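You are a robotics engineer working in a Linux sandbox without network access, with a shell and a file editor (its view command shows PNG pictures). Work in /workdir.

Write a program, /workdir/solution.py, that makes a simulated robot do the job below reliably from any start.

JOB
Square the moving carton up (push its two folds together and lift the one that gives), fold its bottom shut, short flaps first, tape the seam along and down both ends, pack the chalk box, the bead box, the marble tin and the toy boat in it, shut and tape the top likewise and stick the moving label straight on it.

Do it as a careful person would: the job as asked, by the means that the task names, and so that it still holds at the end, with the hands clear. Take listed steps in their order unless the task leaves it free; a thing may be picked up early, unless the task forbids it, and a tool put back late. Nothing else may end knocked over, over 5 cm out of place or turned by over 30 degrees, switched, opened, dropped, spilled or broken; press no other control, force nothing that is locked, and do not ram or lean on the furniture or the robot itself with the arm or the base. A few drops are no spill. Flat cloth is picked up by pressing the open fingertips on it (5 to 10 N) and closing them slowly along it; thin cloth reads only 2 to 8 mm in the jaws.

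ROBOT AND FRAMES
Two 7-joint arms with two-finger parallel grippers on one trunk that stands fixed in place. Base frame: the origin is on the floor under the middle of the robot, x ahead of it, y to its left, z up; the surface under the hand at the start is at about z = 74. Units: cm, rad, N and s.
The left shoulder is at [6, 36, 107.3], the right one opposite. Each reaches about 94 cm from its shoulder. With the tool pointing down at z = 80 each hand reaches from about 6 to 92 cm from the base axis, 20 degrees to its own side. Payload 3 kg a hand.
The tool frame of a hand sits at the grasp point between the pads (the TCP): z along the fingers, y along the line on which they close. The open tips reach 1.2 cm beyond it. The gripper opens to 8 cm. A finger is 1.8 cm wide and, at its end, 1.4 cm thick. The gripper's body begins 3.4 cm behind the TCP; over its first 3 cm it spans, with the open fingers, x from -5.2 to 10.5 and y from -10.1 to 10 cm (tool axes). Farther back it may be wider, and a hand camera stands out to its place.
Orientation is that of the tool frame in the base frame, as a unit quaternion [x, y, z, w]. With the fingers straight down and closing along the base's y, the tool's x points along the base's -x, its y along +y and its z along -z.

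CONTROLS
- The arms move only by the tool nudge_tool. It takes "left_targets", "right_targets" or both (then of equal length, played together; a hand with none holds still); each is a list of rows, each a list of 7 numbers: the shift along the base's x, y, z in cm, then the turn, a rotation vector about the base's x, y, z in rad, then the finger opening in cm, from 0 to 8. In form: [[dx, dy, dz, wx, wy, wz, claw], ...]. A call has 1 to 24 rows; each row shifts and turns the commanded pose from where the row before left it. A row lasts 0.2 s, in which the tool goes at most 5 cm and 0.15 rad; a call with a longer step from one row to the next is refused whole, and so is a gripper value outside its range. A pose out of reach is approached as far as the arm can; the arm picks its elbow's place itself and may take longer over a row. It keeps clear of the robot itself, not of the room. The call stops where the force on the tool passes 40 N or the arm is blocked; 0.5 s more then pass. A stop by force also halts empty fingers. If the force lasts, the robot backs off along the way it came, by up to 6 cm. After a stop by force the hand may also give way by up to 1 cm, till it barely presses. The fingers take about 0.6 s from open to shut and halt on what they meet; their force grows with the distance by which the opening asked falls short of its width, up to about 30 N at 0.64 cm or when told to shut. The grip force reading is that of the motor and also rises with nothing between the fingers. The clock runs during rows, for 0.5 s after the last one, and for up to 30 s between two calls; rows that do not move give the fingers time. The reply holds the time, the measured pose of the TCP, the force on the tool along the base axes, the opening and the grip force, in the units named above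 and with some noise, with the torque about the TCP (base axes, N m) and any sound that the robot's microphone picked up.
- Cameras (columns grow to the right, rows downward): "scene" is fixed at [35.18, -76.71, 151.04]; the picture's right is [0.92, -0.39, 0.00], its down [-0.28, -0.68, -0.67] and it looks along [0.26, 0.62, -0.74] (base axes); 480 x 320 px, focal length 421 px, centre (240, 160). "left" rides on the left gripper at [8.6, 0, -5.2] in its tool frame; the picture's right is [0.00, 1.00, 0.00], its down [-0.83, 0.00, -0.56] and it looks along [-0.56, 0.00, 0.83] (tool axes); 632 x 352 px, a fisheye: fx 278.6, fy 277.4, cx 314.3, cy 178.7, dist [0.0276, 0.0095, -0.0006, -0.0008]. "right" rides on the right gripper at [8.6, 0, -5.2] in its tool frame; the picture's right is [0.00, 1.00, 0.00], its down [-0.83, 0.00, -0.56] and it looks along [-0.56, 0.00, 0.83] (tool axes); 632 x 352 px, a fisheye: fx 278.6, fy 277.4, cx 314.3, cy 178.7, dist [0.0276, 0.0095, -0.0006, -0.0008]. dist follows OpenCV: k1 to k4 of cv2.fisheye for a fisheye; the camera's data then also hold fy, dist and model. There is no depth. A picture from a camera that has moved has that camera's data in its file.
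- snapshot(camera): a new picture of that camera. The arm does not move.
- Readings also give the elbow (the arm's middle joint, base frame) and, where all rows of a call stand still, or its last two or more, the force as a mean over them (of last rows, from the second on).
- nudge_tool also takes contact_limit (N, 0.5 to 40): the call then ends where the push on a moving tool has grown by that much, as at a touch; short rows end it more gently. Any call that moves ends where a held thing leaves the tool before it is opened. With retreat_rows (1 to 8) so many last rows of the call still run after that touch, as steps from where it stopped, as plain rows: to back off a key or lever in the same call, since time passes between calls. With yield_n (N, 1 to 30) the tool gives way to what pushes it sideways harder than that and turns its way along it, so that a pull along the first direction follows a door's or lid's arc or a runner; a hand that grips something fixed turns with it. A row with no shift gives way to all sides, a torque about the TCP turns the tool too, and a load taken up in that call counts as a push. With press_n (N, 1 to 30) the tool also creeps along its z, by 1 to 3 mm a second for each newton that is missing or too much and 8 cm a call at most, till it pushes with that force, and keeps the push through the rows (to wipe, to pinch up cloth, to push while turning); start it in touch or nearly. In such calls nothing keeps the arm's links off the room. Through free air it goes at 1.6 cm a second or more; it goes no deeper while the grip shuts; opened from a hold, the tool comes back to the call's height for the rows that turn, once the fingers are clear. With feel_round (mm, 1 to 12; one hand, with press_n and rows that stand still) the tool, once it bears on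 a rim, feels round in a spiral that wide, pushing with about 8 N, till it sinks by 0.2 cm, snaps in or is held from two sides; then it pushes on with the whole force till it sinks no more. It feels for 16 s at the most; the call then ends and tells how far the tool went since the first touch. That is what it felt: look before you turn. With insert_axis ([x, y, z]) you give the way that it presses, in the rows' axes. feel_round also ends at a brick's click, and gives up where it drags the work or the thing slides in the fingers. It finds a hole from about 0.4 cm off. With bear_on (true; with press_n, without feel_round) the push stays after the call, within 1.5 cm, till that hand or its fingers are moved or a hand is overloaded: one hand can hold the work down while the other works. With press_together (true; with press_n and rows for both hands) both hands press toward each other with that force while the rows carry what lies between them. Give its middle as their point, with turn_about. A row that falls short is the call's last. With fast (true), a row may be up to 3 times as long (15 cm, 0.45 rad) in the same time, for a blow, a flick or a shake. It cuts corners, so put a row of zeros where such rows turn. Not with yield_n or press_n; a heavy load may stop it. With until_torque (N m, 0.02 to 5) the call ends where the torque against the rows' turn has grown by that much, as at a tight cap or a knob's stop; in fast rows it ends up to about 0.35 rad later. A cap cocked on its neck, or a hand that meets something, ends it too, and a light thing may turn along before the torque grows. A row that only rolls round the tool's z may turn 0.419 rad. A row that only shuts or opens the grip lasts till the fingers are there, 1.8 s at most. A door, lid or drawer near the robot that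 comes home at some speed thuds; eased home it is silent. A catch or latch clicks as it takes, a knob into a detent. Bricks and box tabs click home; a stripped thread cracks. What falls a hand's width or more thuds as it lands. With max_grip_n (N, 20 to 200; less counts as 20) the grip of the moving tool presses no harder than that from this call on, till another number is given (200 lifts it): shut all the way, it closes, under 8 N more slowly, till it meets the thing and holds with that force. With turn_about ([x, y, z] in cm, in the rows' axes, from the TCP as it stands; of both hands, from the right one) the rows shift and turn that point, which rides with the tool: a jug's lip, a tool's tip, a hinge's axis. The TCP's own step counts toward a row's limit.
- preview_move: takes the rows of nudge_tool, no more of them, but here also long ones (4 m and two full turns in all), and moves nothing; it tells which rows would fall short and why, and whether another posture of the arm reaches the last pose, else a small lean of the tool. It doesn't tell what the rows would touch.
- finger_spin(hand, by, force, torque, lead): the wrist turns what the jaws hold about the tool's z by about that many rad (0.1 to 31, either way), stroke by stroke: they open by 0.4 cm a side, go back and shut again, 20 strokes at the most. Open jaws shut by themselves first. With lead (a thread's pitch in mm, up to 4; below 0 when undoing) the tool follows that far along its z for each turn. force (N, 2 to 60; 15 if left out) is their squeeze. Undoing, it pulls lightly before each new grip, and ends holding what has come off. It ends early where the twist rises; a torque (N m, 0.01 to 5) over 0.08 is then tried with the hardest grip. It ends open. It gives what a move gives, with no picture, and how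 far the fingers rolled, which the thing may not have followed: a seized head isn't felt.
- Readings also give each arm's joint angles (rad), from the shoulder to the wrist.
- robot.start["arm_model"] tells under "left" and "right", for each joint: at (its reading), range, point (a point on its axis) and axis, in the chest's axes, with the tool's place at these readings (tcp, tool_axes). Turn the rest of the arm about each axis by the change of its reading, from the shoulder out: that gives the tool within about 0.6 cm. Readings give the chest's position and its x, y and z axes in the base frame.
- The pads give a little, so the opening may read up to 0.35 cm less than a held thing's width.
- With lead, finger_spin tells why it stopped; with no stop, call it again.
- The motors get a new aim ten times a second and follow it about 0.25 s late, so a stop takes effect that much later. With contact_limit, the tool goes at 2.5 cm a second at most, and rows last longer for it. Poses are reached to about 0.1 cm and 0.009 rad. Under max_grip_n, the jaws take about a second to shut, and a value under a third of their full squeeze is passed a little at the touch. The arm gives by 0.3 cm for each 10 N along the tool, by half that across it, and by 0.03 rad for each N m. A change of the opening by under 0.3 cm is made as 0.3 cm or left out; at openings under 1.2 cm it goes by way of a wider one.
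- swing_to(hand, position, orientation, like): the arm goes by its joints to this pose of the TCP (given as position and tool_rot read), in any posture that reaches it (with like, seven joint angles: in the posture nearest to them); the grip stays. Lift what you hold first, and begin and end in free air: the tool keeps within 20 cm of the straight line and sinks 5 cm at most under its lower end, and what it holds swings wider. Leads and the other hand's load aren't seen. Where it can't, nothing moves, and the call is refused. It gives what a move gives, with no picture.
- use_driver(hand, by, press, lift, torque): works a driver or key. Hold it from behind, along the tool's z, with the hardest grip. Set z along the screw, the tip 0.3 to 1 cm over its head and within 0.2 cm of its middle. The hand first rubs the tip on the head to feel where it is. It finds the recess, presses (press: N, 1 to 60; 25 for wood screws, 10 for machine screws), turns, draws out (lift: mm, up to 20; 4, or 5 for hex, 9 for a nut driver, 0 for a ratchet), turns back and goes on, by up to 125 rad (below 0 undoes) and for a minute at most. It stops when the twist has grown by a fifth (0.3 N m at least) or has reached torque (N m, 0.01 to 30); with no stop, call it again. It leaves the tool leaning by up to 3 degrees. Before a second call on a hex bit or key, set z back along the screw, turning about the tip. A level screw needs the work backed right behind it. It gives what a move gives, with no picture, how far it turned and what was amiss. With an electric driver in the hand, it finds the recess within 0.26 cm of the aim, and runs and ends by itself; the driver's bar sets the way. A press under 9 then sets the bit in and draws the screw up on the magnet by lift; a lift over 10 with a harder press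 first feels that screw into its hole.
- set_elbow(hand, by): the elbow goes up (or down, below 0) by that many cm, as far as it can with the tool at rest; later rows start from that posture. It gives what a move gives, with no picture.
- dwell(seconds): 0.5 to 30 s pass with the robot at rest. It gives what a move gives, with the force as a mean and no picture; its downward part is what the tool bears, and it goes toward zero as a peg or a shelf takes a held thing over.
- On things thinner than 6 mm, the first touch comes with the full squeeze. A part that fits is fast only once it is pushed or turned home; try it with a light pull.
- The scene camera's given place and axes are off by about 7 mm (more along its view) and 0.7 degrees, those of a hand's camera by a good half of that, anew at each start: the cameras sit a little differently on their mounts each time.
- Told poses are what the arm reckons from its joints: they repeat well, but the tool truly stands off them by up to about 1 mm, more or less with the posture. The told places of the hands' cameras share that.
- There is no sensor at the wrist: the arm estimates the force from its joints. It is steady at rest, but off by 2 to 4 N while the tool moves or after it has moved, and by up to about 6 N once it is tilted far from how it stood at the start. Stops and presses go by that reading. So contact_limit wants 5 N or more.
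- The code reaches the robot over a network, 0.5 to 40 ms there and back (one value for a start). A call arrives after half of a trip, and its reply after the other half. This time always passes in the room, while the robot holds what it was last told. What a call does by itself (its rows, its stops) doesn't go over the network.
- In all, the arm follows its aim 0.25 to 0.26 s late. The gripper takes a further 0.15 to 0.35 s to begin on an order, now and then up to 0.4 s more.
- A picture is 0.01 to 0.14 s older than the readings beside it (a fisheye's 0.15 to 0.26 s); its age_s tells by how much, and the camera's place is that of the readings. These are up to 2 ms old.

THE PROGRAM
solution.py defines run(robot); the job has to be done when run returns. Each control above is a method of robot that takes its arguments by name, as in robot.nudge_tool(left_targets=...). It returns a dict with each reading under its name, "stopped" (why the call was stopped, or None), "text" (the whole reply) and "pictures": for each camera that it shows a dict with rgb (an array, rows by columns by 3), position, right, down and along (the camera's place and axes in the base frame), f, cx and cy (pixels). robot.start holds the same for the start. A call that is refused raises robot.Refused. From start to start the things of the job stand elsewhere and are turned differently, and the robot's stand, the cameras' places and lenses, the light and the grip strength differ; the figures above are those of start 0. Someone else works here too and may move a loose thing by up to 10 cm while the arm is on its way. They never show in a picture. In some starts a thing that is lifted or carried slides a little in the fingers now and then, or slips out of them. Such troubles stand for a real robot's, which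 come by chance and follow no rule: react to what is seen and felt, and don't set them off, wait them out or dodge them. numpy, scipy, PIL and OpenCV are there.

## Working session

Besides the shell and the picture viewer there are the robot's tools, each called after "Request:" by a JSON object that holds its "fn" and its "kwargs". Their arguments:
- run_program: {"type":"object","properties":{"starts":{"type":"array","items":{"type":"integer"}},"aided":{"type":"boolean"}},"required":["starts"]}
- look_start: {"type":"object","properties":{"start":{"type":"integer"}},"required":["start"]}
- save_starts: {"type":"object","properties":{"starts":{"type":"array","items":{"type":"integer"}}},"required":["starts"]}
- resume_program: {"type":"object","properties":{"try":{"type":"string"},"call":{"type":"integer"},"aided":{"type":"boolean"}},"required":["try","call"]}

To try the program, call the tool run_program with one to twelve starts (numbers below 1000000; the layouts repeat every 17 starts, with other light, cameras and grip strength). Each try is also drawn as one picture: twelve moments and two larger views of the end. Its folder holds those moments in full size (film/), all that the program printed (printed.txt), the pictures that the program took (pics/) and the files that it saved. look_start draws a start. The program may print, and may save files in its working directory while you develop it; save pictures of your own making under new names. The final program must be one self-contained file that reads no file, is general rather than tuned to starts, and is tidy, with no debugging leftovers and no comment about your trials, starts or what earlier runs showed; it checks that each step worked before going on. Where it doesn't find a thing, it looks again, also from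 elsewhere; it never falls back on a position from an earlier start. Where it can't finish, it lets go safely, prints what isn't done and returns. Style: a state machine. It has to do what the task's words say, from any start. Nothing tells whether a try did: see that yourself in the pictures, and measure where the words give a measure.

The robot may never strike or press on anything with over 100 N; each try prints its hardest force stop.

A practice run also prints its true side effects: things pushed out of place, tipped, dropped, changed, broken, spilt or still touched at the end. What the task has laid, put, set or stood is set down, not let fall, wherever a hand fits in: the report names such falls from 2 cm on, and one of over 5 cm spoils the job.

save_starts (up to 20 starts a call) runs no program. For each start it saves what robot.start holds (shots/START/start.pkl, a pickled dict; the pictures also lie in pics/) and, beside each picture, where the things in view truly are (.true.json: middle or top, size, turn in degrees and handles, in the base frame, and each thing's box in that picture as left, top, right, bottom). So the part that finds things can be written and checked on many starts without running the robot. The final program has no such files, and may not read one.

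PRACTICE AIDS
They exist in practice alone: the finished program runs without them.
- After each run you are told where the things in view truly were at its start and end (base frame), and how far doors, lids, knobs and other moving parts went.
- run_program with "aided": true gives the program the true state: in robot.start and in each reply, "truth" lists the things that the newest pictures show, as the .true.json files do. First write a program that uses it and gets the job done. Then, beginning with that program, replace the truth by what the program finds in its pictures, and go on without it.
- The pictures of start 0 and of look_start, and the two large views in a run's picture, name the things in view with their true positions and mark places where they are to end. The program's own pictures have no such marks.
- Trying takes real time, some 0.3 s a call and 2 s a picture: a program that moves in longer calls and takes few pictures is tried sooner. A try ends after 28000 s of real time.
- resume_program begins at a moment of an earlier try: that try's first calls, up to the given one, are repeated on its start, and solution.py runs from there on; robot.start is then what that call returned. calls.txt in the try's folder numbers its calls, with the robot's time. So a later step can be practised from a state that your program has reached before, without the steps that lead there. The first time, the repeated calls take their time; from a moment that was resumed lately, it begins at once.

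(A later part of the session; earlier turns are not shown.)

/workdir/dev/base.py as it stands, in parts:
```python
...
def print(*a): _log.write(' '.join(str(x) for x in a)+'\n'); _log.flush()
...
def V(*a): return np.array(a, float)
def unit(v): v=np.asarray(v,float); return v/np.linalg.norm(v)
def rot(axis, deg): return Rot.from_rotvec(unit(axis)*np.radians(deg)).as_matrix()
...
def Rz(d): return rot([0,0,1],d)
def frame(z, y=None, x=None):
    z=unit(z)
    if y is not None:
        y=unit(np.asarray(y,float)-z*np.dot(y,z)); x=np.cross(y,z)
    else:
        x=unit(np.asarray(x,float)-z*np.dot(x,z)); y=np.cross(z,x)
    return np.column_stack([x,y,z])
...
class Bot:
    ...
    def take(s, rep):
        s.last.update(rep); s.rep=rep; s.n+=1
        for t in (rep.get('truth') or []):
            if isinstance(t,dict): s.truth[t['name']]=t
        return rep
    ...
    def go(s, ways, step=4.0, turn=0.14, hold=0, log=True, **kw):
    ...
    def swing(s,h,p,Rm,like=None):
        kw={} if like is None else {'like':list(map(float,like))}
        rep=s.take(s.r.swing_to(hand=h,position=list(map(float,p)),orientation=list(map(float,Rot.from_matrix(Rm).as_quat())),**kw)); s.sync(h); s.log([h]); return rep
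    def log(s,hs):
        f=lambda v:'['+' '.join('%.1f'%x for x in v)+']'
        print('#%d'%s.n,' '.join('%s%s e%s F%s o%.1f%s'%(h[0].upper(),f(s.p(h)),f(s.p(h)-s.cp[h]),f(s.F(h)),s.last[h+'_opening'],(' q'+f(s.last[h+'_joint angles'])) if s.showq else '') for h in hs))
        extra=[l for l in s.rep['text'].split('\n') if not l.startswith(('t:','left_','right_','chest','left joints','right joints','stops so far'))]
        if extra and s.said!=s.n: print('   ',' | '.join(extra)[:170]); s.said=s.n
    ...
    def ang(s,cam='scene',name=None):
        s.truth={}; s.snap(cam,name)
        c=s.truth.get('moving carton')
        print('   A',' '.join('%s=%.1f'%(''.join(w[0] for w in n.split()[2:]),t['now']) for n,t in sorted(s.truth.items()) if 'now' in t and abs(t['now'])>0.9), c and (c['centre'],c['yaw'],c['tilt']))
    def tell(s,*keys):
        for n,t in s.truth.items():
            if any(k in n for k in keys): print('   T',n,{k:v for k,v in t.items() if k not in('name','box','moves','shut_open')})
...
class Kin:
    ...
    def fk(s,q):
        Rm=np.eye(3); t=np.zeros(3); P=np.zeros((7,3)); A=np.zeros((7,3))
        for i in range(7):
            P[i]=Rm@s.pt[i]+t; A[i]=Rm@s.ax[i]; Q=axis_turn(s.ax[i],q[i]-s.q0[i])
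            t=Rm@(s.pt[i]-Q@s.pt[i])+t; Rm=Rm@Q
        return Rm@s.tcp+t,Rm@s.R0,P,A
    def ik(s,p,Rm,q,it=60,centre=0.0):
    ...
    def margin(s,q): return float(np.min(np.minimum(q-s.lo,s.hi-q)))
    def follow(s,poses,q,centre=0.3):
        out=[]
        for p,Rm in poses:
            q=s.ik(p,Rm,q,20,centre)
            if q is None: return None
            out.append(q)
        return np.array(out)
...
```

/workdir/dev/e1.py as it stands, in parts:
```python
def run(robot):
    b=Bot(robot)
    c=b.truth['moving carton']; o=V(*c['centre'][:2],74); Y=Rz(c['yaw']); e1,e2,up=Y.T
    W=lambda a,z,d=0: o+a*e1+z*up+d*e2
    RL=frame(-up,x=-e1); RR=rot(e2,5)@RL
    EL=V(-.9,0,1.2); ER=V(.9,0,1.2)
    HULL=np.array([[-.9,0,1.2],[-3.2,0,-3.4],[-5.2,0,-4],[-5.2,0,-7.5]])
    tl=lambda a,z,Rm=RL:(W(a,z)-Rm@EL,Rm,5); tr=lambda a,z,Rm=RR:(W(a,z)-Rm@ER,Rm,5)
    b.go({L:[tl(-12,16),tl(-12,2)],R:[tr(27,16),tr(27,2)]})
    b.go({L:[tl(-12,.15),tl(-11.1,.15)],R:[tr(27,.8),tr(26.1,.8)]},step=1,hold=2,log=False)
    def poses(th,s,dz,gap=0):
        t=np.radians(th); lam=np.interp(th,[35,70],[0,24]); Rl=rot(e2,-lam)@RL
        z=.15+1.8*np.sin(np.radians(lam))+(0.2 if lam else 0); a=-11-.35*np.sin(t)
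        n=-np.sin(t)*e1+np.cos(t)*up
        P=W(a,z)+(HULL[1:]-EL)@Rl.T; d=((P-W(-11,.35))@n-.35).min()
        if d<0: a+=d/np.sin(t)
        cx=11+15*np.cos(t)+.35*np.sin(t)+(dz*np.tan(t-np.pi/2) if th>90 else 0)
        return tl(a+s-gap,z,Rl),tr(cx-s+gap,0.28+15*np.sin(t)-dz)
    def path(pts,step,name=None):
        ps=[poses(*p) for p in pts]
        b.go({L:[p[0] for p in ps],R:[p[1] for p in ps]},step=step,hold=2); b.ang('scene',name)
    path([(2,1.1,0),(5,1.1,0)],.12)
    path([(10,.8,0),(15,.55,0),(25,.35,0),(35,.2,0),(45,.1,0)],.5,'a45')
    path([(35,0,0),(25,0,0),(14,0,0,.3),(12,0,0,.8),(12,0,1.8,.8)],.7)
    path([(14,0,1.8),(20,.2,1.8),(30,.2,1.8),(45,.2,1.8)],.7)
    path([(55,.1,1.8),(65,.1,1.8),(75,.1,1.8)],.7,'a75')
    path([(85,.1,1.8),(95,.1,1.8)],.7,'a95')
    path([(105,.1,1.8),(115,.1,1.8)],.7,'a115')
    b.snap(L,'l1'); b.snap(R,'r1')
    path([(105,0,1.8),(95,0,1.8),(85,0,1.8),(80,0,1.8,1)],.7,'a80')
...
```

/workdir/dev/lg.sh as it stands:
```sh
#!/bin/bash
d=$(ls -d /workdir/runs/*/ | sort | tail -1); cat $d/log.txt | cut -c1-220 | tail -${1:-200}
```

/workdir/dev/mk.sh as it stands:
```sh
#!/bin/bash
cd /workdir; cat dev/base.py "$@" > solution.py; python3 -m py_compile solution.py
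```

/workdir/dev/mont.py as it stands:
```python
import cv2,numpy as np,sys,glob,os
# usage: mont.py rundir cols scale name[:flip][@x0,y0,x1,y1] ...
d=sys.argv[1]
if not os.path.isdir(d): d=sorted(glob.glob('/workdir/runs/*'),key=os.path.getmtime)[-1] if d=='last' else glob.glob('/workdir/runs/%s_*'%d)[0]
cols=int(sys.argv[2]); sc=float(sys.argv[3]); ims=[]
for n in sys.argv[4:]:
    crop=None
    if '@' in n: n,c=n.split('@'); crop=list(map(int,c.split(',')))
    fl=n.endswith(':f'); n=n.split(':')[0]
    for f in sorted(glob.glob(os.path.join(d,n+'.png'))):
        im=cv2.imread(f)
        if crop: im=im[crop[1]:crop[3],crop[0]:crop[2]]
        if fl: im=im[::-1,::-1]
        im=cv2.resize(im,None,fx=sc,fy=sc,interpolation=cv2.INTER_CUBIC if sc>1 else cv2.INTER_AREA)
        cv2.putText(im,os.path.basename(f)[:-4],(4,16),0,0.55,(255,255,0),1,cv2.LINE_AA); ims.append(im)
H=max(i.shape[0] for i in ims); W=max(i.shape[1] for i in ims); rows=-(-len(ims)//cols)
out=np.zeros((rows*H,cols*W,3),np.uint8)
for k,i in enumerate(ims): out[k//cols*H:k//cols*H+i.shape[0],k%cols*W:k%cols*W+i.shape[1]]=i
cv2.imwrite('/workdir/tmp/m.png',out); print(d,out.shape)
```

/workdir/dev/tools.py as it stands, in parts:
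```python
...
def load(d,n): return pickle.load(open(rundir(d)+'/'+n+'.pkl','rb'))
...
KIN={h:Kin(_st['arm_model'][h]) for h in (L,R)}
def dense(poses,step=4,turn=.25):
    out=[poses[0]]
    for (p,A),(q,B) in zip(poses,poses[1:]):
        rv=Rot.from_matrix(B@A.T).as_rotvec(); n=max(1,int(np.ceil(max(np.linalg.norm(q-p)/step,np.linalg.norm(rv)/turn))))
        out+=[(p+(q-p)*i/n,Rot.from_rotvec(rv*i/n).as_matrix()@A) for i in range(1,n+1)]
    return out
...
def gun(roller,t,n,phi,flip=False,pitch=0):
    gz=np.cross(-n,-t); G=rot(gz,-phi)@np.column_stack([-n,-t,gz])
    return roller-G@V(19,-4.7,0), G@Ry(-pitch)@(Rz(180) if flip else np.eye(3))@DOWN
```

Request:
{"fn": "run_program", "kwargs": {"starts": [5], "aided": true}}

```text
start 5: the program ran to its end; ended at 43 s after 23 calls; force stops 0; side effects: carton right is still touched; picture: runs/017_start5/film.png
truly, at the start (base frame, cm): moving carton middle [53.4, -5.2, 74.2], turned -92.0 degrees; chalk box middle [66.5, 39.9, 76.4], turned 172.0 degrees; moving carton inside top [48.9, -5.1, 81.8], turned -92.0 degrees; bead box middle [44.7, 33.2, 76.8], turned 172.0 degrees; marble tin middle [54.9, 32.6, 76.8], turned 85.0 degrees; toy boat middle [51.0, 41.6, 77.0], turned 171.0 degrees; moving label middle [63.4, -58.9, 82.6], turned -91.0 degrees; moving carton back top flap middle [61.8, -20.5, 75.1], turned to 0.0 degrees (shut 90.0, open 0.0); moving carton back wall middle [52.9, -20.2, 75.1], turned to 178.0 degrees (shut 90.0, open 0.0); red tape gun middle [56.6, -42.5, 78.0], turned -1.0 degrees; moving carton back bottom flap middle [44.0, -20.0, 75.1], turned to 0.0 degrees (shut 90.0, open 0.0); moving carton front top flap middle [62.2, -5.5, 74.2], turned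 to 0.0 degrees (shut 90.0, open 0.0); small yellow play board middle [56.1, 31.1, 74.5], turned 85.0 degrees; moving carton left top flap middle [62.0, -2.0, 74.8], turned to 0.0 degrees (shut 90.0, open 0.0); moving carton left wall middle [53.5, -1.7, 74.8], turned to 2.0 degrees (shut 90.0, open 0.0); small brown play board middle [56.6, -51.0, 74.5], turned -91.0 degrees
truly, at the end (base frame, cm): moving carton middle [53.3, -3.7, 74.2], turned -92.0 degrees; chalk box middle [66.5, 39.9, 76.4], turned 172.0 degrees; moving carton inside top [48.8, -3.6, 81.8], turned -92.0 degrees; moving label middle [63.4, -58.9, 82.6], turned -91.0 degrees; moving carton left wall middle [53.6, 4.9, 81.5], turned to 70.1 degrees (shut 90.0, open 0.0); moving carton right wall middle [52.8, -17.5, 81.4], turned to 70.1 degrees (shut 90.0, open 0.0); moving carton left top flap middle [62.1, 4.6, 81.5], turned to 0.0 degrees (shut 90.0, open 0.0); moving carton left bottom flap middle [45.1, 5.2, 81.5], turned to 0.0 degrees (shut 90.0, open 0.0); moving carton right top flap middle [61.3, -17.7, 81.3], turned to -0.0 degrees (shut 90.0, open 0.0); moving carton right bottom flap middle [44.3, -17.2, 81.3], turned to -0.0 degrees (shut 90.0, open 0.0); moving carton back wall middle [53.1, -8.8, 88.7], turned to 109.9 degrees (shut 90.0, open 0.0); moving carton back top flap middle [62.0, -9.1, 88.7], turned to 0.0 degrees (shut 90.0, open 0.0); moving carton back bottom flap middle [44.2, -8.5, 88.7], turned to 0.0 degrees (shut 90.0, open 0.0); moving carton front top flap middle [62.2, -4.1, 74.2], turned to 0.2 degrees (shut 90.0, open 0.0); moving carton front bottom flap middle [44.4, -3.4, 74.2], turned to 0.1 degrees (shut 90.0, open 0.0); small yellow play board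 middle [56.1, 31.1, 74.5], turned 85.0 degrees
truly, parts that move: moving carton back top flap turns from 90 (shut) to 0 (open) degrees: 0 at the start, 0 to 0 on the way, 0 at the end; moving carton back wall turns from 90 (shut) to 0 (open) degrees: 178 at the start, 69 to 178 on the way, 109.9 at the end; moving carton back bottom flap turns from 90 (shut) to 0 (open) degrees: 0 at the start, 0 to 0 on the way, 0 at the end; moving carton front top flap turns from 90 (shut) to 0 (open) degrees: 0 at the start, 0 to 0.2 on the way, 0.2 at the end; moving carton left top flap turns from 90 (shut) to 0 (open) degrees: 0 at the start, 0 to 0 on the way, 0 at the end; moving carton left wall turns from 90 (shut) to 0 (open) degrees: 2 at the start, 2 to 111 on the way, 70.1 at the end; moving carton left bottom flap turns from 90 (shut) to 0 (open) degrees: 0 at the start, 0 to 0 on the way, 0 at the end; moving carton front bottom flap turns from 90 (shut) to 0 (open) degrees: 0 at the start, 0 to 0.1 on the way, 0.1 at the end
```

```bash
cd /workdir; dev/lg.sh
```

```text
#1 L[53.7 7.7 77.2] e[-0.1 -0.0 -0.0] F[0.6 1.2 1.4] o5.0 R[52.5 -33.2 77.1] e[0.0 0.0 -0.0] F[0.9 2.2 2.7] o5.0
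#3 L[53.9 6.7 75.3] e[0.1 1.1 -0.0] F[0.7 27.5 7.4] o5.0 R[52.5 -32.0 76.7] e[0.0 -1.0 -0.0] F[-0.6 -22.9 1.5] o5.0
   A bw=174.9 lw=5.1 ([53.4, -5.2, 74.2], -92.0, 0)
#6 L[53.7 7.0 75.6] e[-0.1 0.0 -0.0] F[1.7 5.1 1.4] o5.0 R[52.6 -28.0 86.0] e[0.0 -0.1 -0.0] F[1.6 -2.8 -0.2] o5.0
   A bw=136.4 lw=43.6 ([53.3, -5.1, 74.5], -92.0, 1)
#8 L[53.8 7.5 75.4] e[-0.1 -0.1 0.0] F[2.8 0.7 1.3] o5.0 R[52.4 -32.7 76.6] e[-0.0 0.0 -0.1] F[1.4 -0.1 1.1] o5.0
   A bw=166.0 lw=14.0 ([53.3, -5.1, 74.2], -92.0, 0)
#10 L[53.8 7.0 75.6] e[-0.0 0.1 -0.0] F[1.2 6.5 -1.2] o5.0 R[52.6 -28.0 84.2] e[0.0 -0.1 0.0] F[0.7 -3.2 3.4] o5.0
   A bw=134.7 lw=45.3 ([53.3, -5.2, 74.4], -92.0, 1)
#12 L[53.7 7.3 75.9] e[-0.1 -0.0 0.1] F[1.2 1.7 0.6] o5.0 R[52.8 -21.3 88.1] e[-0.0 0.0 -0.0] F[-0.9 -0.3 2.1] o5.0
   A bw=103.1 lw=76.9 rw=76.9 ([53.3, -5.1, 74.6], -92.0, 2)
#14 L[53.9 9.9 75.9] e[-0.1 0.1 0.1] F[2.2 5.2 2.0] o5.0 R[53.0 -16.4 88.5] e[-0.0 -0.1 -0.0] F[-0.3 -6.4 2.5] o5.0
   A bw=96.3 lw=83.7 rw=83.7 ([53.3, -4.3, 75.5], -92.0, 7)
#16 L[54.0 13.0 75.8] e[-0.1 0.4 0.0] F[3.1 12.3 -2.0] o5.0 R[53.2 -12.3 87.1] e[0.0 -0.3 -0.1] F[-0.6 -10.8 3.6] o5.0
   A bw=69.1 lw=110.9 rw=110.9 ([53.4, -4.2, 75.5], -92.0, 3)
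#20 L[53.8 8.9 75.9] e[-0.1 -0.1 0.1] F[1.2 1.0 -0.7] o5.0 R[52.9 -21.1 88.3] e[0.0 0.1 -0.1] F[0.4 2.0 -0.2] o5.0
   A bw=109.9 lw=70.1 rw=70.1 ([53.3, -3.8, 74.2], -92.0, 0)
   A bw=109.9 lw=70.1 rw=70.1 ([53.3, -3.7, 74.2], -92.0, 0)
```

```bash
cd /workdir; cat runs/017_start5/calls.txt | tr '\n' ';'; python3 - <<'E'
s=open('dev/e1.py').read()
s=s.replace("c=b.truth['moving carton'];","c={'centre':[53.4,-5.2],'yaw':-92};")
a=s.index("    b.go({L:[tl(-12,16)"); z=s.index("    def poses")
s=s[:a]+s[z:]
i=s.index("    path([(2,1.1,0)")
s=s[:i]+'''    b.ang()
    for k in range(3): b.take(robot.dwell(seconds=10)); b.log([L,R]); b.ang()
    path([(105,0,1.8),(95,0,1.8),(85,0,1.8),(80,0,1.8,1),(70,0,1.8,2)],.7,'a80')
    b.take(robot.dwell(seconds=20)); b.ang()
    for top in (115,125):
        path([(80,0,1.8),(90,0,2.8),(100,0,3.3),(110,0,3.3),(top,0,3.3)],.7,'a%d'%top)
        path([(105,0,3.3),(95,0,3.3),(85,0,3.3),(80,0,2.8,1),(70,0,2.8,2)],.7,'a80')
'''
open('dev/e2.py','w').write(s)
E
dev/mk.sh dev/e2.py
```

```text
1 3.8 s nudge_tool;2 5.3 s nudge_tool;3 9.6 s nudge_tool;4 9.7 s snapshot;5 15.0 s nudge_tool;6 15.9 s nudge_tool;7 15.9 s snapshot;8 20.5 s nudge_tool;9 20.5 s snapshot;10 24.5 s nudge_tool;11 24.5 s snapshot;12 27.8 s nudge_tool;13 27.9 s snapshot;14 30.4 s nudge_tool;15 30.4 s snapshot;16 33.0 s nudge_tool;17 33.0 s snapshot;18 33.1 s snapshot;19 33.1 s snapshot;20 37.3 s nudge_tool;21 37.3 s snapshot;22 42.9 s dwell;23 42.9 s snapshot;
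```

Request:
{"fn": "resume_program", "kwargs": {"try": "017_start5", "call": 17, "aided": true}}

```text
start 5: the program ran to its end; ended at 113 s after 21 calls; force stops 0; side effects: none; picture: runs/018_start5/film.png
truly, at the start (base frame, cm): moving carton middle [53.4, -5.2, 74.2], turned -92.0 degrees; chalk box middle [66.5, 39.9, 76.4], turned 172.0 degrees; moving carton inside top [48.9, -5.1, 81.8], turned -92.0 degrees; bead box middle [44.7, 33.2, 76.8], turned 172.0 degrees; marble tin middle [54.9, 32.6, 76.8], turned 85.0 degrees; toy boat middle [51.0, 41.6, 77.0], turned 171.0 degrees; moving label middle [63.4, -58.9, 82.6], turned -91.0 degrees; moving carton back top flap middle [61.8, -20.5, 75.1], turned to 0.0 degrees (shut 90.0, open 0.0); moving carton back wall middle [52.9, -20.2, 75.1], turned to 178.0 degrees (shut 90.0, open 0.0); red tape gun middle [56.6, -42.5, 78.0], turned -1.0 degrees; moving carton back bottom flap middle [44.0, -20.0, 75.1], turned to 0.0 degrees (shut 90.0, open 0.0); moving carton front top flap middle [62.2, -5.5, 74.2], turned to 0.0 degrees (shut 90.0, open 0.0); small yellow play board middle [56.1, 31.1, 74.5], turned 85.0 degrees; moving carton left top flap middle [62.0, -2.0, 74.8], turned to 0.0 degrees (shut 90.0, open 0.0); moving carton left wall middle [53.5, -1.7, 74.8], turned to 2.0 degrees (shut 90.0, open 0.0); small brown play board middle [56.6, -51.0, 74.5], turned -91.0 degrees
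truly, at the end (base frame, cm): moving carton middle [53.3, -6.8, 74.2], turned -92.0 degrees; chalk box middle [66.5, 39.9, 76.4], turned 172.0 degrees; moving carton inside top [48.8, -6.7, 81.8], turned -92.0 degrees; bead box middle [44.7, 33.2, 76.8], turned 172.0 degrees; marble tin middle [54.9, 32.6, 76.8], turned 85.0 degrees; toy boat middle [51.0, 41.6, 77.0], turned 171.0 degrees; moving label middle [63.4, -58.9, 82.6], turned -91.0 degrees; moving carton left wall middle [53.6, 2.0, 81.5], turned to 71.4 degrees (shut 90.0, open 0.0); moving carton right top flap middle [61.3, -20.7, 81.4], turned to -0.0 degrees (shut 90.0, open 0.0); moving carton right bottom flap middle [44.3, -20.1, 81.4], turned to -0.0 degrees (shut 90.0, open 0.0); moving carton left bottom flap middle [45.1, 2.3, 81.5], turned to 0.0 degrees (shut 90.0, open 0.0); moving carton left top flap middle [62.1, 1.7, 81.5], turned to 0.0 degrees (shut 90.0, open 0.0); moving carton back wall middle [53.1, -11.6, 88.8], turned to 108.6 degrees (shut 90.0, open 0.0); moving carton back top flap middle [62.0, -11.9, 88.8], turned to 0.0 degrees (shut 90.0, open 0.0); moving carton back bottom flap middle [44.2, -11.3, 88.8], turned to 0.0 degrees (shut 90.0, open 0.0); moving carton front bottom flap middle [44.4, -6.5, 74.2], turned to 0.1 degrees (shut 90.0, open 0.0)
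truly, parts that move: moving carton back top flap turns from 90 (shut) to 0 (open) degrees: 0 at the start, 0 to 0 on the way, 0 at the end; moving carton back wall turns from 90 (shut) to 0 (open) degrees: 178 at the start, 55.9 to 178 on the way, 108.6 at the end; moving carton back bottom flap turns from 90 (shut) to 0 (open) degrees: 0 at the start, 0 to 0 on the way, 0 at the end; moving carton front top flap turns from 90 (shut) to 0 (open) degrees: 0 at the start, 0 to 0.2 on the way, 0.1 at the end; moving carton left top flap turns from 90 (shut) to 0 (open) degrees: 0 at the start, 0 to 0 on the way, 0 at the end; moving carton left wall turns from 90 (shut) to 0 (open) degrees: 2 at the start, 2 to 124.1 on the way, 71.4 at the end; moving carton left bottom flap turns from 90 (shut) to 0 (open) degrees: 0 at the start, 0 to 0 on the way, 0 at the end; moving carton front bottom flap turns from 90 (shut) to 0 (open) degrees: 0 at the start, 0 to 0.1 on the way, 0.1 at the end
```

```bash
cd /workdir; dev/lg.sh
```

```text
   A bw=69.1 lw=110.9 rw=110.9 ([53.4, -4.2, 75.5], -92.0, 3)
#2 L[53.9 12.7 75.8] e[-0.1 -0.3 0.0] F[1.9 6.3 -0.4] o5.0 R[53.1 -11.9 87.2] e[-0.0 0.3 0.1] F[0.1 -1.7 1.6] o5.0
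   A bw=64.7 lw=115.3 rw=115.3 ([53.3, -4.7, 74.5], -92.0, 2)
#4 L[53.9 12.7 75.8] e[-0.1 -0.3 0.0] F[1.8 6.1 -0.4] o5.0 R[53.1 -11.9 87.2] e[-0.0 0.3 0.1] F[0.0 -1.7 1.6] o5.0
   A bw=64.5 lw=115.5 rw=115.5 ([53.2, -4.7, 74.5], -92.0, 2)
#6 L[53.9 12.7 75.8] e[-0.1 -0.3 0.0] F[1.9 6.1 -0.4] o5.0 R[53.1 -11.9 87.2] e[-0.0 0.3 0.1] F[0.1 -1.5 1.7] o5.0
   A bw=64.4 lw=115.6 rw=115.6 ([53.2, -4.7, 74.5], -92.0, 2)
#8 L[53.8 9.0 75.9] e[-0.1 -0.5 0.1] F[0.3 1.6 1.3] o5.0 R[52.7 -24.2 87.7] e[-0.1 0.4 0.0] F[0.2 0.4 1.4] o5.0
   A bw=111.7 lw=68.3 rw=68.3 ([53.3, -6.5, 74.2], -92.0, 0)
   A bw=111.7 lw=68.3 rw=68.3 ([53.3, -6.5, 74.2], -92.0, 0)
#12 L[54.0 12.6 75.8] e[0.0 -0.1 0.0] F[2.1 9.2 0.5] o5.0 R[53.1 -12.6 85.7] e[0.0 0.1 -0.0] F[1.0 -7.9 1.5] o5.0
   A bw=64.6 lw=115.5 rw=115.5 ([53.5, -4.7, 74.5], -92.0, 2)
#14 L[53.8 9.0 75.9] e[-0.2 -0.4 0.1] F[3.1 2.3 2.1] o5.0 R[52.7 -24.2 86.8] e[-0.0 0.4 0.1] F[0.5 1.7 1.6] o5.0
   A bw=112.1 lw=67.9 ([53.3, -6.4, 74.2], -92.0, 0)
#17 L[54.0 14.9 75.8] e[-0.1 -0.3 -0.0] F[1.7 1.5 0.7] o5.0 R[53.2 -10.8 84.6] e[-0.0 0.4 0.2] F[0.2 -2.6 4.1] o5.0
   A bw=55.9 lw=124.1 rw=124.1 ([53.5, -3.8, 74.8], -92.0, 3)
#20 L[53.7 9.0 75.9] e[-0.3 -0.4 0.1] F[3.0 0.2 1.0] o5.0 R[52.7 -24.1 86.8] e[0.0 0.5 0.1] F[0.7 3.6 0.6] o5.0
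   A bw=108.6 lw=71.4 ([53.3, -6.8, 74.2], -92.0, 0)
```

```bash
cd /workdir; python3 - <<'E'
import sys; sys.path.insert(0,'dev')
from tools import *
for h in (L,R):
    k=KIN[h]; x,X,P,A=k.fk(np.zeros(7)); print(h,'range',np.c_[k.lo,k.hi].ravel()); 
    if h==R:
        print(np.c_[P,A]); print(x); print(X)
import json
for s in range(17):
    T={}
    for f in glob.glob('shots/%d/pics/*.true.json'%s):
        d=json.load(open(f))
        for t in d['things']: T[t['name']]=t
    g=lambda n:(T[n]['centre'][:2],T[n].get('yaw')) if n in T else None
    print(s,'C',g('moving carton'),'Y',g('small yellow play board'),'B',g('small brown play board'),'G',g('red tape gun'),'Lf',g('moving carton leaflet'))
E
```

```text
left range [-2.86  2.86 -1.73  1.73 -2.86  2.86  0.1   3.04 -2.86  2.86 -0.58  3.12 -3.65  2.08]
right range [-2.86  2.86 -1.73  1.73 -2.86  2.86  0.1   3.04 -2.86  2.86 -0.58  3.12 -3.65  2.08]
[[  6.   -36.   107.3    0.     0.     1.  ]
 [  6.   -36.   107.3    0.     1.     0.  ]
 [  6.01 -36.   138.9    0.    -0.     1.  ]
 [ 14.25 -36.   138.9    0.     1.    -0.  ]
 [  6.   -36.   177.3   -0.     0.     1.  ]
 [  6.   -36.   177.3    0.     1.    -0.  ]
 [ -2.8  -36.   188.    -0.     0.     1.  ]]
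[ -2.8  -35.99 198.  ]
[[ 1.  0. -0.]
 [-0.  1.  0.]
 [ 0. -0.  1.]]
0 C ([61.4, -2.2], -95.0) Y ([61.4, 26.6], -91.0) B None G None Lf None
1 C ([67.8, -7.0], -84.0) Y None B None G None Lf None
2 C ([48.2, 5.6], -72.0) Y ([52.1, 38.6], -91.0) B None G None Lf None
3 C ([65.5, 13.1], -96.0) Y ([62.0, 42.0], -90.0) B ([63.3, -29.1], -92.0) G ([63.5, -20.5], -2.0) Lf None
4 C ([56.8, 9.7], -86.0) Y ([54.4, 42.3], 172.0) B None G ([58.0, -25.5], 3.0) Lf None
5 C ([53.4, -5.2], -92.0) Y ([56.1, 31.1], 85.0) B ([56.6, -51.0], -91.0) G ([56.6, -42.5], -1.0) Lf None
6 C ([63.3, 2.5], -69.0) Y ([67.0, 32.0], -90.0) B None G ([67.6, -33.8], -2.0) Lf None
7 C ([47.8, 3.0], -80.0) Y ([52.6, 36.6], 9.0) B None G ([51.4, -31.6], 2.0) Lf ([82.3, 5.7], -92.0)
8 C ([71.0, -7.5], -90.0) Y ([74.6, 29.6], -3.0) B None G None Lf None
9 C ([51.9, -3.7], -13.0) Y ([56.9, 28.5], -90.0) B None G ([59.7, -36.7], 1.0) Lf None
10 C ([66.1, 11.4], -84.0) Y ([62.4, 47.9], 170.0) B None G ([64.5, -24.6], 4.0) Lf None
11 C ([61.1, -1.1], -90.0) Y ([62.0, 27.0], -90.0) B None G ([62.3, -35.4], -3.0) Lf None
12 C ([56.5, 1.3], -95.0) Y ([62.0, 32.0], -90.0) B ([62.7, -41.5], -88.0) G ([62.3, -32.9], 2.0) Lf None
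13 C None Y ([59.5, 37.0], -90.0) B None G None Lf None
14 C ([60.6, -2.2], -93.0) Y ([62.0, 27.0], -90.0) B ([64.4, -45.0], -94.0) G ([64.9, -36.5], -4.0) Lf None
15 C ([61.0, 2.5], -90.0) Y ([61.7, 34.7], -176.0) B None G ([62.8, -30.6], 4.0) Lf None
16 C ([56.5, 13.8], -81.0) Y ([61.8, 44.9], -90.0) B ([62.0, -28.8], -90.0) G ([61.8, -20.3], 0.0) Lf None
```

```bash
cd /workdir; cat > dev/reach1.py <<'E'
import sys; sys.path.insert(0,'dev')
from tools import *
UP=V(0,0,1)
PATH=[(-12.65,-6,-30),(-12.65,0,-30),(-11.35,1.3,-20),(0,1.3,14),(11.35,1.3,45),(12.65,0,60),(12.65,-6,65)]
def poses(xc,yc,top,az,flip,pitch):
    t=V(np.cos(np.radians(az)),np.sin(np.radians(az)),0)
    return [gun(V(xc,yc,top)+s*t+h*UP,t,UP,-psi,flip,pitch) for s,h,psi in PATH]
def best(ps,n=6,h=R):
    k=KIN[h]; rng=np.random.default_rng(0); ps=dense(ps,8,.4); m=-1; bq=None
    for i in range(n):
        q=k.q0 if i==0 else rng.uniform(k.lo,k.hi)*0.6+0.4*k.q0
        q=k.ik(*ps[0],q,50,0.3)
        if q is None: continue
        Q=k.follow(ps,q)
        if Q is None: continue
        P=np.array([k.fk(x)[2] for x in Q])
        if P[:,3,2].min()<88: continue
        mm=min(k.margin(x) for x in Q)
        if mm>m: m,bq=mm,Q
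    return m,bq
if __name__=='__main__':
  for flip in (False,True):
    for az in (90,105,120,135,150,165,180):
        row=[]
        for xc in (46,54,62,70):
            row.append('/'.join('%5.2f'%best(poses(xc,yc,top,az,flip,21),4)[0] for yc,top in ((-5,91.5),(12,84.5))))
        print(flip,az,'   '.join(row),flush=True)
E
time python3 dev/reach1.py
```

```text
False 90 -1.00/-1.00   -1.00/-1.00   -1.00/-1.00   -1.00/-1.00
False 105  0.11/-1.00   -1.00/-1.00    0.21/-1.00    0.32/-1.00
False 120  0.31/-1.00    0.04/ 0.03    0.28/-1.00    0.16/ 0.08
False 135  0.26/ 0.14    0.06/-1.00   -1.00/ 0.05   -1.00/ 0.05
False 150 -1.00/-1.00   -1.00/-1.00   -1.00/-1.00   -1.00/-1.00
False 165 -1.00/-1.00   -1.00/-1.00   -1.00/-1.00   -1.00/-1.00
False 180 -1.00/-1.00   -1.00/-1.00   -1.00/-1.00   -1.00/-1.00
True 90 -1.00/-1.00   -1.00/-1.00   -1.00/-1.00   -1.00/-1.00
True 105 -1.00/-1.00   -1.00/-1.00   -1.00/-1.00   -1.00/-1.00
True 120 -1.00/-1.00    0.04/-1.00   -1.00/-1.00    0.16/ 0.04
True 135  0.26/-1.00    0.06/-1.00   -1.00/ 0.05   -1.00/ 0.05
True 150 -1.00/-1.00   -1.00/-1.00   -1.00/-1.00   -1.00/-1.00
True 165 -1.00/-1.00   -1.00/-1.00   -1.00/-1.00   -1.00/-1.00
True 180 -1.00/-1.00   -1.00/-1.00   -1.00/-1.00   -1.00/-1.00
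real	0m10.818s
user	0m10.707s
sys	0m0.081s
```

```bash
cd /workdir; cat > dev/reach2.py <<'E'
import sys; sys.path.insert(0,'dev')
from reach1 import *
import reach1
reach1.PATH[:]=[(-12.65,-6,5),(-12.65,0,5),(-11.35,1.3,10),(0,1.3,14),(11.35,1.3,45),(12.65,0,60),(12.65,-6,62)]
for flip in (False,True):
    for az in (90,105,120,135,150,165,180,195,210):
        row=[]
        for xc in (48,56,62,68):
            row.append('/'.join('%5.2f'%best(poses(xc,yc,top,az,flip,21),6)[0] for yc,top in ((-5,91.5),(-5,84.5),(12,91.5),(12,84.5))))
        print(int(flip),az,'   '.join(row).replace('-1.00','  -  '),flush=True)
E
time python3 dev/reach2.py
```

```text
0 90  0.28/ 0.24/  -  /  -      0.47/ 0.37/  -  /  -      0.47/ 0.33/  -  /  -      0.44/ 0.32/  -  /  -  
0 105  0.31/ 0.08/ 0.59/ 0.46     -  /  -  / 0.50/ 0.36    0.24/ 0.08/  -  /  -      0.29/ 0.08/  -  /  -  
0 120  0.27/ 0.04/ 0.07/ 0.11    0.29/ 0.09/ 0.30/ 0.08    0.36/ 0.14/ 0.34/ 0.13    0.43/ 0.22/ 0.38/ 0.20
0 135  0.40/ 0.24/ 0.31/ 0.10    0.43/  -  / 0.40/ 0.19    0.38/ 0.20/ 0.49/ 0.30    0.17/ 0.17/ 0.22/ 0.35
0 150  0.25/ 0.14/ 0.43/ 0.23    0.09/  -  / 0.23/ 0.20     -  /  -  / 0.02/ 0.18     -  /  -  /  -  / 0.04
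0 165   -  /  -  / 0.19/ 0.10     -  /  -  /  -  /  -       -  /  -  /  -  /  -       -  / 0.02/  -  /  -  
0 180   -  /  -  /  -  /  -       -  /  -  /  -  /  -      0.16/ 0.19/ 0.09/ 0.11    0.30/ 0.33/  -  /  -  
0 195   -  /  -  / 0.17/ 0.15     -  /  -  / 0.32/ 0.36    0.12/ 0.14/  -  /  -       -  /  -  /  -  /  -  
0 210   -  /  -  / 0.12/ 0.16    0.17/ 0.18/  -  /  -       -  /  -  /  -  /  -       -  /  -  /  -  /  -  
1 90   -  /  -  /  -  /  -       -  /  -  /  -  /  -       -  / 0.18/  -  /  -      0.37/ 0.19/  -  /  -  
1 105  0.28/  -  /  -  / 0.23     -  / 0.08/ 0.37/ 0.20    0.29/ 0.09/  -  /  -      0.31/ 0.12/  -  /  -  
1 120   -  /  -  / 0.30/ 0.11    0.10/ 0.09/ 0.31/ 0.12     -  / 0.15/ 0.34/ 0.15    0.44/ 0.22/ 0.40/ 0.21
1 135  0.21/ 0.06/ 0.31/ 0.10    0.06/  -  / 0.40/ 0.19     -  /  -  / 0.49/ 0.30    0.15/  -  / 0.19/ 0.35
1 150   -  /  -  /  -  /  -      0.09/ 0.09/  -  /  -       -  /  -  / 0.02/ 0.10     -  /  -  /  -  /  -  
1 165   -  /  -  /  -  / 0.10     -  /  -  /  -  /  -       -  /  -  /  -  /  -       -  /  -  /  -  /  -  
1 180   -  /  -  /  -  /  -       -  /  -  /  -  /  -      0.05/  -  /  -  /  -       -  /  -  /  -  /  -  
1 195   -  /  -  / 0.07/  -       -  /  -  / 0.09/  -      0.07/  -  /  -  /  -       -  /  -  /  -  /  -  
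1 210   -  /  -  /  -  /  -      0.05/ 0.06/  -  /  -       -  /  -  /  -  /  -       -  /  -  /  -  /  -  
real	0m51.696s
user	0m50.631s
sys	0m0.192s
```

```bash
cd /workdir; cat >> dev/base.py <<'E'
UP=V(0,0,1)
def press_pose(P,n,u,tau):
    t=np.radians(tau); Rm=frame(-n*np.cos(t)+u*np.sin(t),x=n*np.sin(t)+u*np.cos(t))
    return P-Rm@V(-.9*np.sign(tau),0,1.2),Rm
def carton(b,cam='scene',name=None):
    b.ang(cam,name); b.tell('carton inside')
E
cat > dev/e1.py <<'E'
def run(robot):
    b=Bot(robot); b.showq=True
    o=V(53.3,-6.8,74); e1,e2,up=Rz(-92).T; th=np.radians(71.4)
    w=np.cos(th)*e1+np.sin(th)*up; n=np.sin(th)*e1-np.cos(th)*up
    mid=o+.35*up+7.5*w
    u=unit(e2-w)
    def hands(M,c,s,dz=0):
        out={}
        for h,sg in ((L,-1),(R,1)):
            p,Rm=press_pose(mid+1.5*w+sg*(11*e1+.35*n-s*e1),sg*n,u,45)
            out[h]=(c+M@(p-mid)+dz*up,M@Rm,6)
        return out
    def go(seq,**kw): return b.go({h:[x[h] for x in seq] for h in (L,R)},**kw)
    I=np.eye(3)
    b.go({L:[(b.cp[L]+V(0,3,20),)],R:[(b.cp[R]+V(0,-3,10),)]})
    H=hands(I,mid,-2,12)
    for h in (L,R): b.swing(h,*H[h][:2])
    go([hands(I,mid,-2)]); b.ang('scene','a')
    go([hands(I,mid,0)],step=1,hold=2)
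    go([hands(I,mid,.3)],step=1,hold=2); b.ang()
    go([hands(I,mid+3*up,.3)],step=1,hold=2); b.ang()
    go([hands(rot(e1,-a),V(*mid[:2],74+17),.3) for a in (20,45,70,90)],step=2,turn=.1,hold=2); b.ang('scene','b')
    M=rot(e1,-90)
    go([hands(M,V(*mid[:2],74+13),.3)],step=1,hold=2); b.ang()
    go([hands(M,V(*mid[:2],74+12.5),.3)],step=1,hold=2); b.ang()
    go([hands(M,V(*mid[:2],74+12.5),-2)],step=1,hold=2); b.ang('scene','c')
    go([hands(M,V(*mid[:2],74+12.5),-2,18)]); b.ang('scene','d'); b.tell('carton')
E
dev/mk.sh dev/e1.py
```

```text
(no output)
```

Request:
{"fn": "resume_program", "kwargs": {"try": "018_start5", "call": 38, "aided": true}}

```text
start 5: the program ran to its end; ended at 140 s after 20 calls; force stops 0; side effects: none; picture: runs/019_start5/film.png
truly, at the start (base frame, cm): moving carton middle [53.4, -5.2, 74.2], turned -92.0 degrees; chalk box middle [66.5, 39.9, 76.4], turned 172.0 degrees; moving carton inside top [48.9, -5.1, 81.8], turned -92.0 degrees; bead box middle [44.7, 33.2, 76.8], turned 172.0 degrees; marble tin middle [54.9, 32.6, 76.8], turned 85.0 degrees; toy boat middle [51.0, 41.6, 77.0], turned 171.0 degrees; moving label middle [63.4, -58.9, 82.6], turned -91.0 degrees; moving carton back top flap middle [61.8, -20.5, 75.1], turned to 0.0 degrees (shut 90.0, open 0.0); moving carton back wall middle [52.9, -20.2, 75.1], turned to 178.0 degrees (shut 90.0, open 0.0); red tape gun middle [56.6, -42.5, 78.0], turned -1.0 degrees; moving carton back bottom flap middle [44.0, -20.0, 75.1], turned to 0.0 degrees (shut 90.0, open 0.0); moving carton front top flap middle [62.2, -5.5, 74.2], turned to 0.0 degrees (shut 90.0, open 0.0); small yellow play board middle [56.1, 31.1, 74.5], turned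 85.0 degrees; moving carton left top flap middle [62.0, -2.0, 74.8], turned to 0.0 degrees (shut 90.0, open 0.0); moving carton left wall middle [53.5, -1.7, 74.8], turned to 2.0 degrees (shut 90.0, open 0.0); small brown play board middle [56.6, -51.0, 74.5], turned -91.0 degrees
truly, at the end (base frame, cm): moving carton middle [53.8, 3.9, 74.2], turned -92.0 degrees; chalk box middle [66.5, 39.9, 76.4], turned 172.0 degrees; moving carton inside top [49.3, 4.0, 81.8], turned -92.0 degrees; bead box middle [44.7, 33.2, 76.8], turned 172.0 degrees; marble tin middle [54.9, 32.6, 76.8], turned 85.0 degrees; toy boat middle [51.0, 41.6, 77.0], turned 171.0 degrees; moving label middle [63.4, -58.9, 82.6], turned -91.0 degrees; moving carton back wall middle [53.4, -7.7, 84.1], turned to 140.4 degrees (shut 90.0, open 0.0); moving carton back top flap middle [62.3, -8.0, 84.1], turned to 0.0 degrees (shut 90.0, open 0.0); moving carton left wall middle [54.0, 9.2, 79.3], turned to 39.6 degrees (shut 90.0, open 0.0); moving carton back bottom flap middle [44.5, -7.3, 84.1], turned to 0.0 degrees (shut 90.0, open 0.0); moving carton left top flap middle [62.5, 8.8, 79.2], turned to 1.4 degrees (shut 90.0, open 0.0); moving carton left bottom flap middle [45.5, 9.5, 79.3], turned to 0.0 degrees (shut 90.0, open 0.0); moving carton right wall middle [53.2, -13.0, 79.0], turned to 39.6 degrees (shut 90.0, open 0.0); moving carton right top flap middle [61.7, -13.3, 79.0], turned to -0.0 degrees (shut 90.0, open 0.0); moving carton right bottom flap middle [44.7, -12.7, 79.0], turned to -0.0 degrees (shut 90.0, open 0.0)
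truly, parts that move: moving carton back top flap turns from 90 (shut) to 0 (open) degrees: 0 at the start, 0 to 0 on the way, 0 at the end; moving carton back wall turns from 90 (shut) to 0 (open) degrees: 178 at the start, 55.9 to 178 on the way, 140.4 at the end; moving carton back bottom flap turns from 90 (shut) to 0 (open) degrees: 0 at the start, 0 to 0 on the way, 0 at the end; moving carton front top flap turns from 90 (shut) to 0 (open) degrees: 0 at the start, 0 to 0.5 on the way, 0.2 at the end; moving carton left top flap turns from 90 (shut) to 0 (open) degrees: 0 at the start, 0 to 1.4 on the way, 1.4 at the end; moving carton left wall turns from 90 (shut) to 0 (open) degrees: 2 at the start, 2 to 124.1 on the way, 39.6 at the end; moving carton right wall turns from 90 (shut) to 0 (open) degrees: 110.9 at the start, 39.6 to 124.1 on the way, 39.6 at the end; moving carton right top flap turns from 90 (shut) to 0 (open) degrees: -0 at the start, -0 to -0 on the way, -0 at the end
```

```bash
cd /workdir; dev/lg.sh;  python3 dev/mont.py last 2 1.2 a b c d
```

```text
#1 L[53.6 12.0 95.9] e[-0.0 -0.0 -0.0] F[1.0 -0.1 1.1] o5.0 q[-0.7 0.2 1.1 2.4 0.4 0.6 -1.5] R[52.7 -27.2 96.9] e[-0.0 -0.1 0.0] F[1.0 2.3 0.3] o5.0 q[0.2 -0.1 -0.1 2.5 0.1 0.7 1.7]
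#2 L[53.6 5.0 95.6] e[0.0 0.0 0.0] F[1.7 1.5 1.9] o5.0 q[-0.3 0.3 0.8 2.5 -0.4 -0.4 -1.3]
#3 R[52.6 -24.4 94.5] e[0.0 0.0 0.0] F[1.1 -0.1 2.5] o5.0 q[-1.6 -0.9 1.6 2.7 2.3 1.8 -3.1]
#4 L[53.6 5.0 86.0] e[0.0 0.0 0.0] F[1.4 0.8 1.7] o6.0 q[-0.2 0.6 0.7 2.5 0.0 -0.6 -1.8] R[52.5 -24.5 82.5] e[0.0 0.0 0.0] F[-0.9 1.4 2.8] o6.0 q[-2.0 -1.0 2.1 2.6 2.5 1.9 -3.3]
    left hand out of reach, approached as far as the arm can: row 4 (row 4: joint 6 at its end (1 is at the shoulder); short by 2.3 cm and 0.0 rad)
   A bw=149.8 lw=30.2 ([53.6, 2.7, 76.4], -93.0, 12)
#6 L[53.6 4.8 85.7] e[0.0 0.0 0.0] F[0.7 2.4 2.9] o6.0 q[-0.2 0.6 0.7 2.5 0.0 -0.6 -1.8] R[52.5 -24.0 82.5] e[0.0 0.0 0.0] F[0.0 0.8 2.0] o6.0 q[-1.9 -1.0 2.1 2.6 2.5 1.9 -3.3]
    left hand out of reach, approached as far as the arm can: row 1 (row 1: joint 6 at its end (1 is at the shoulder); short by 0.4 cm and 0.0 rad)
#7 L[53.6 4.5 85.4] e[0.0 0.0 0.0] F[-0.3 1.9 3.8] o6.0 q[-0.1 0.6 0.7 2.5 0.0 -0.6 -1.8] R[52.5 -23.3 82.4] e[0.0 0.0 0.0] F[1.1 -1.9 1.8] o6.0 q[-1.9 -1.0 2.1 2.6 2.5 1.9 -3.3]
    left hand out of reach, approached as far as the arm can: row 1 (row 1: joint 6 at its end (1 is at the shoulder); short by 0.6 cm and 0.0 rad)
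   A bw=152.4 lw=27.6 ([53.9, 3.9, 76.0], -93.0, 9)
#9 L[53.4 2.8 86.6] e[-0.1 0.0 -0.0] F[1.6 3.8 2.4] o6.0 q[-0.1 0.6 0.7 2.5 0.1 -0.6 -1.8] R[52.6 -22.1 85.4] e[0.0 -0.0 0.0] F[0.7 1.6 0.7] o6.0 q[-1.8 -0.9 2.0 2.6 2.5 1.8 -3.3]
   A bw=146.5 lw=33.5 ([53.9, 3.8, 74.2], -93.0, 0)
#11 L[55.7 2.6 91.1] e[-0.1 0.0 -0.0] F[0.1 4.2 -0.1] o6.0 q[-0.3 1.0 0.9 1.6 0.2 1.4 -1.2] R[53.8 -22.1 91.1] e[0.1 0.1 -0.0] F[-1.0 -0.2 1.5] o6.0 q[-2.0 -0.9 1.9 2.2 1.5 1.9 -1.7]
   A bw=139.6 lw=40.4 ([53.8, 3.7, 74.2], -93.0, 0)
#13 L[55.8 2.7 87.2] e[-0.0 0.1 0.0] F[1.0 0.3 1.6] o6.0 q[-0.3 1.0 0.9 1.6 0.2 1.4 -1.2] R[53.8 -22.1 87.2] e[0.1 0.1 0.1] F[0.8 0.5 2.8] o6.0 q[-2.1 -0.9 1.9 2.2 1.6 1.9 -1.8]
   A bw=148.4 ltf=1.4 lw=31.6 ([53.8, 3.9, 74.2], -92.0, 0)
#15 L[55.8 2.7 86.7] e[-0.0 0.1 0.0] F[1.9 1.4 1.3] o6.0 q[-0.3 1.0 0.9 1.6 0.2 1.4 -1.2] R[53.8 -22.1 86.7] e[0.0 0.1 0.0] F[1.0 -1.0 1.1] o6.0 q[-2.1 -0.9 2.0 2.2 1.6 1.9 -1.8]
   A bw=150.2 ltf=1.4 lw=29.8 ([53.8, 3.9, 74.2], -92.0, 0)
#17 L[55.8 4.9 86.7] e[-0.0 0.0 0.1] F[1.5 0.4 -0.5] o6.0 q[-0.3 1.0 0.8 1.6 0.2 1.4 -1.2] R[53.7 -24.4 86.7] e[0.1 0.0 0.0] F[2.4 0.5 1.8] o6.0 q[-2.1 -0.9 2.0 2.1 1.5 1.9 -1.8]
   A bw=145.1 ltf=1.4 lw=34.9 ([53.8, 3.9, 74.2], -92.0, 0)
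#19 L[55.8 5.0 104.7] e[-0.0 0.1 0.0] F[1.7 0.6 -1.3] o6.0 q[-0.4 0.8 1.0 1.6 0.3 1.6 -1.1] R[53.7 -24.4 104.7] e[0.0 0.1 0.0] F[0.7 0.4 0.4] o6.0 q[-1.9 -0.7 1.6 2.1 1.4 2.0 -1.6]
   A bw=140.4 ltf=1.4 lw=39.6 ([53.8, 3.9, 74.2], -92.0, 0)
   T moving carton {'centre': [53.8, 3.9, 74.2], 'size': [22.0, 10.1, 0.4], 'yaw': -92.0, 'tilt': 0, 'foot_top_z': [74.0, 74.3]}
   T moving carton inside {'top': [49.3, 4.0, 81.8], 'size': [20.8, 13.8], 'yaw': -92.0}
   T moving carton back wall {'centre': [53.4, -7.7, 84.1], 'axis': [-1.0, 0.04, 0.0], 'pivot': [53.0, -18.7, 83.9], 'now': 140.4}
   T moving carton back top flap {'centre': [62.3, -8.0, 84.1], 'handles': [[65.2, -8.1, 84.1]], 'axis': [0.04, 1.0, 0.0], 'pivot': [58.4, -7.8, 84.1], 'now': 0.0}
   T moving carton left wall {'centre': [54.0, 9.2, 79.3], 'axis': [-1.0, 0.04, 0.0], 'pivot': [53.8, 3.3, 84.0], 'now': 39.6}
   T moving carton back bottom flap {'centre': [44.5, -7.3, 84.1], 'handles': [[41.4, -10.8, 84.1]], 'axis': [-0.04, -1.0, 0.0], 'pivot': [48.3, -7.5, 84.1], 'now': 0.0}
   T moving carton left top flap {'centre': [62.5, 8.8, 79.2], 'handles': [[65.5, 8.7, 79.2]], 'axis': [0.03, 0.77, -0.64], 'pivot': [58.7, 9.0, 79.3], 'now': 1.4}
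   T moving carton left bottom flap {'centre': [45.5, 9.5, 79.3], 'handles': [[42.5, 7.8, 80.8]], 'axis': [-0.03, -0.77, 0.64], 'pivot': [49.3, 9.4, 79.3], 'now': 0.0}
   T moving carton right top flap {'centre': [61.7, -13.3, 79.0], 'handles': [[64.6, -13.4, 79.0]], 'axis': [-0.03, -0.77, 0.64], 'pivot': [57.9, -13.2, 79.0], 'now': -0.0}
   T moving carton right bottom flap {'centre': [44.7, -12.7, 79.0], 'handles': [[41.8, -10.7, 77.5]], 'axis': [0.03, 0.77, -0.64], 'pivot': [48.5, -12.8, 79.0], 'now': -0.0}
   T moving carton front top flap {'centre': [62.7, 3.5, 74.2], 'handles': [[65.7, 3.4, 74.2]], 'axis': [-0.04, -1.0, 0.0], 'pivot': [58.9, 3.7, 74.2], 'now': 0.2}
/workdir/runs/019_start5 (768, 1152, 3)
```

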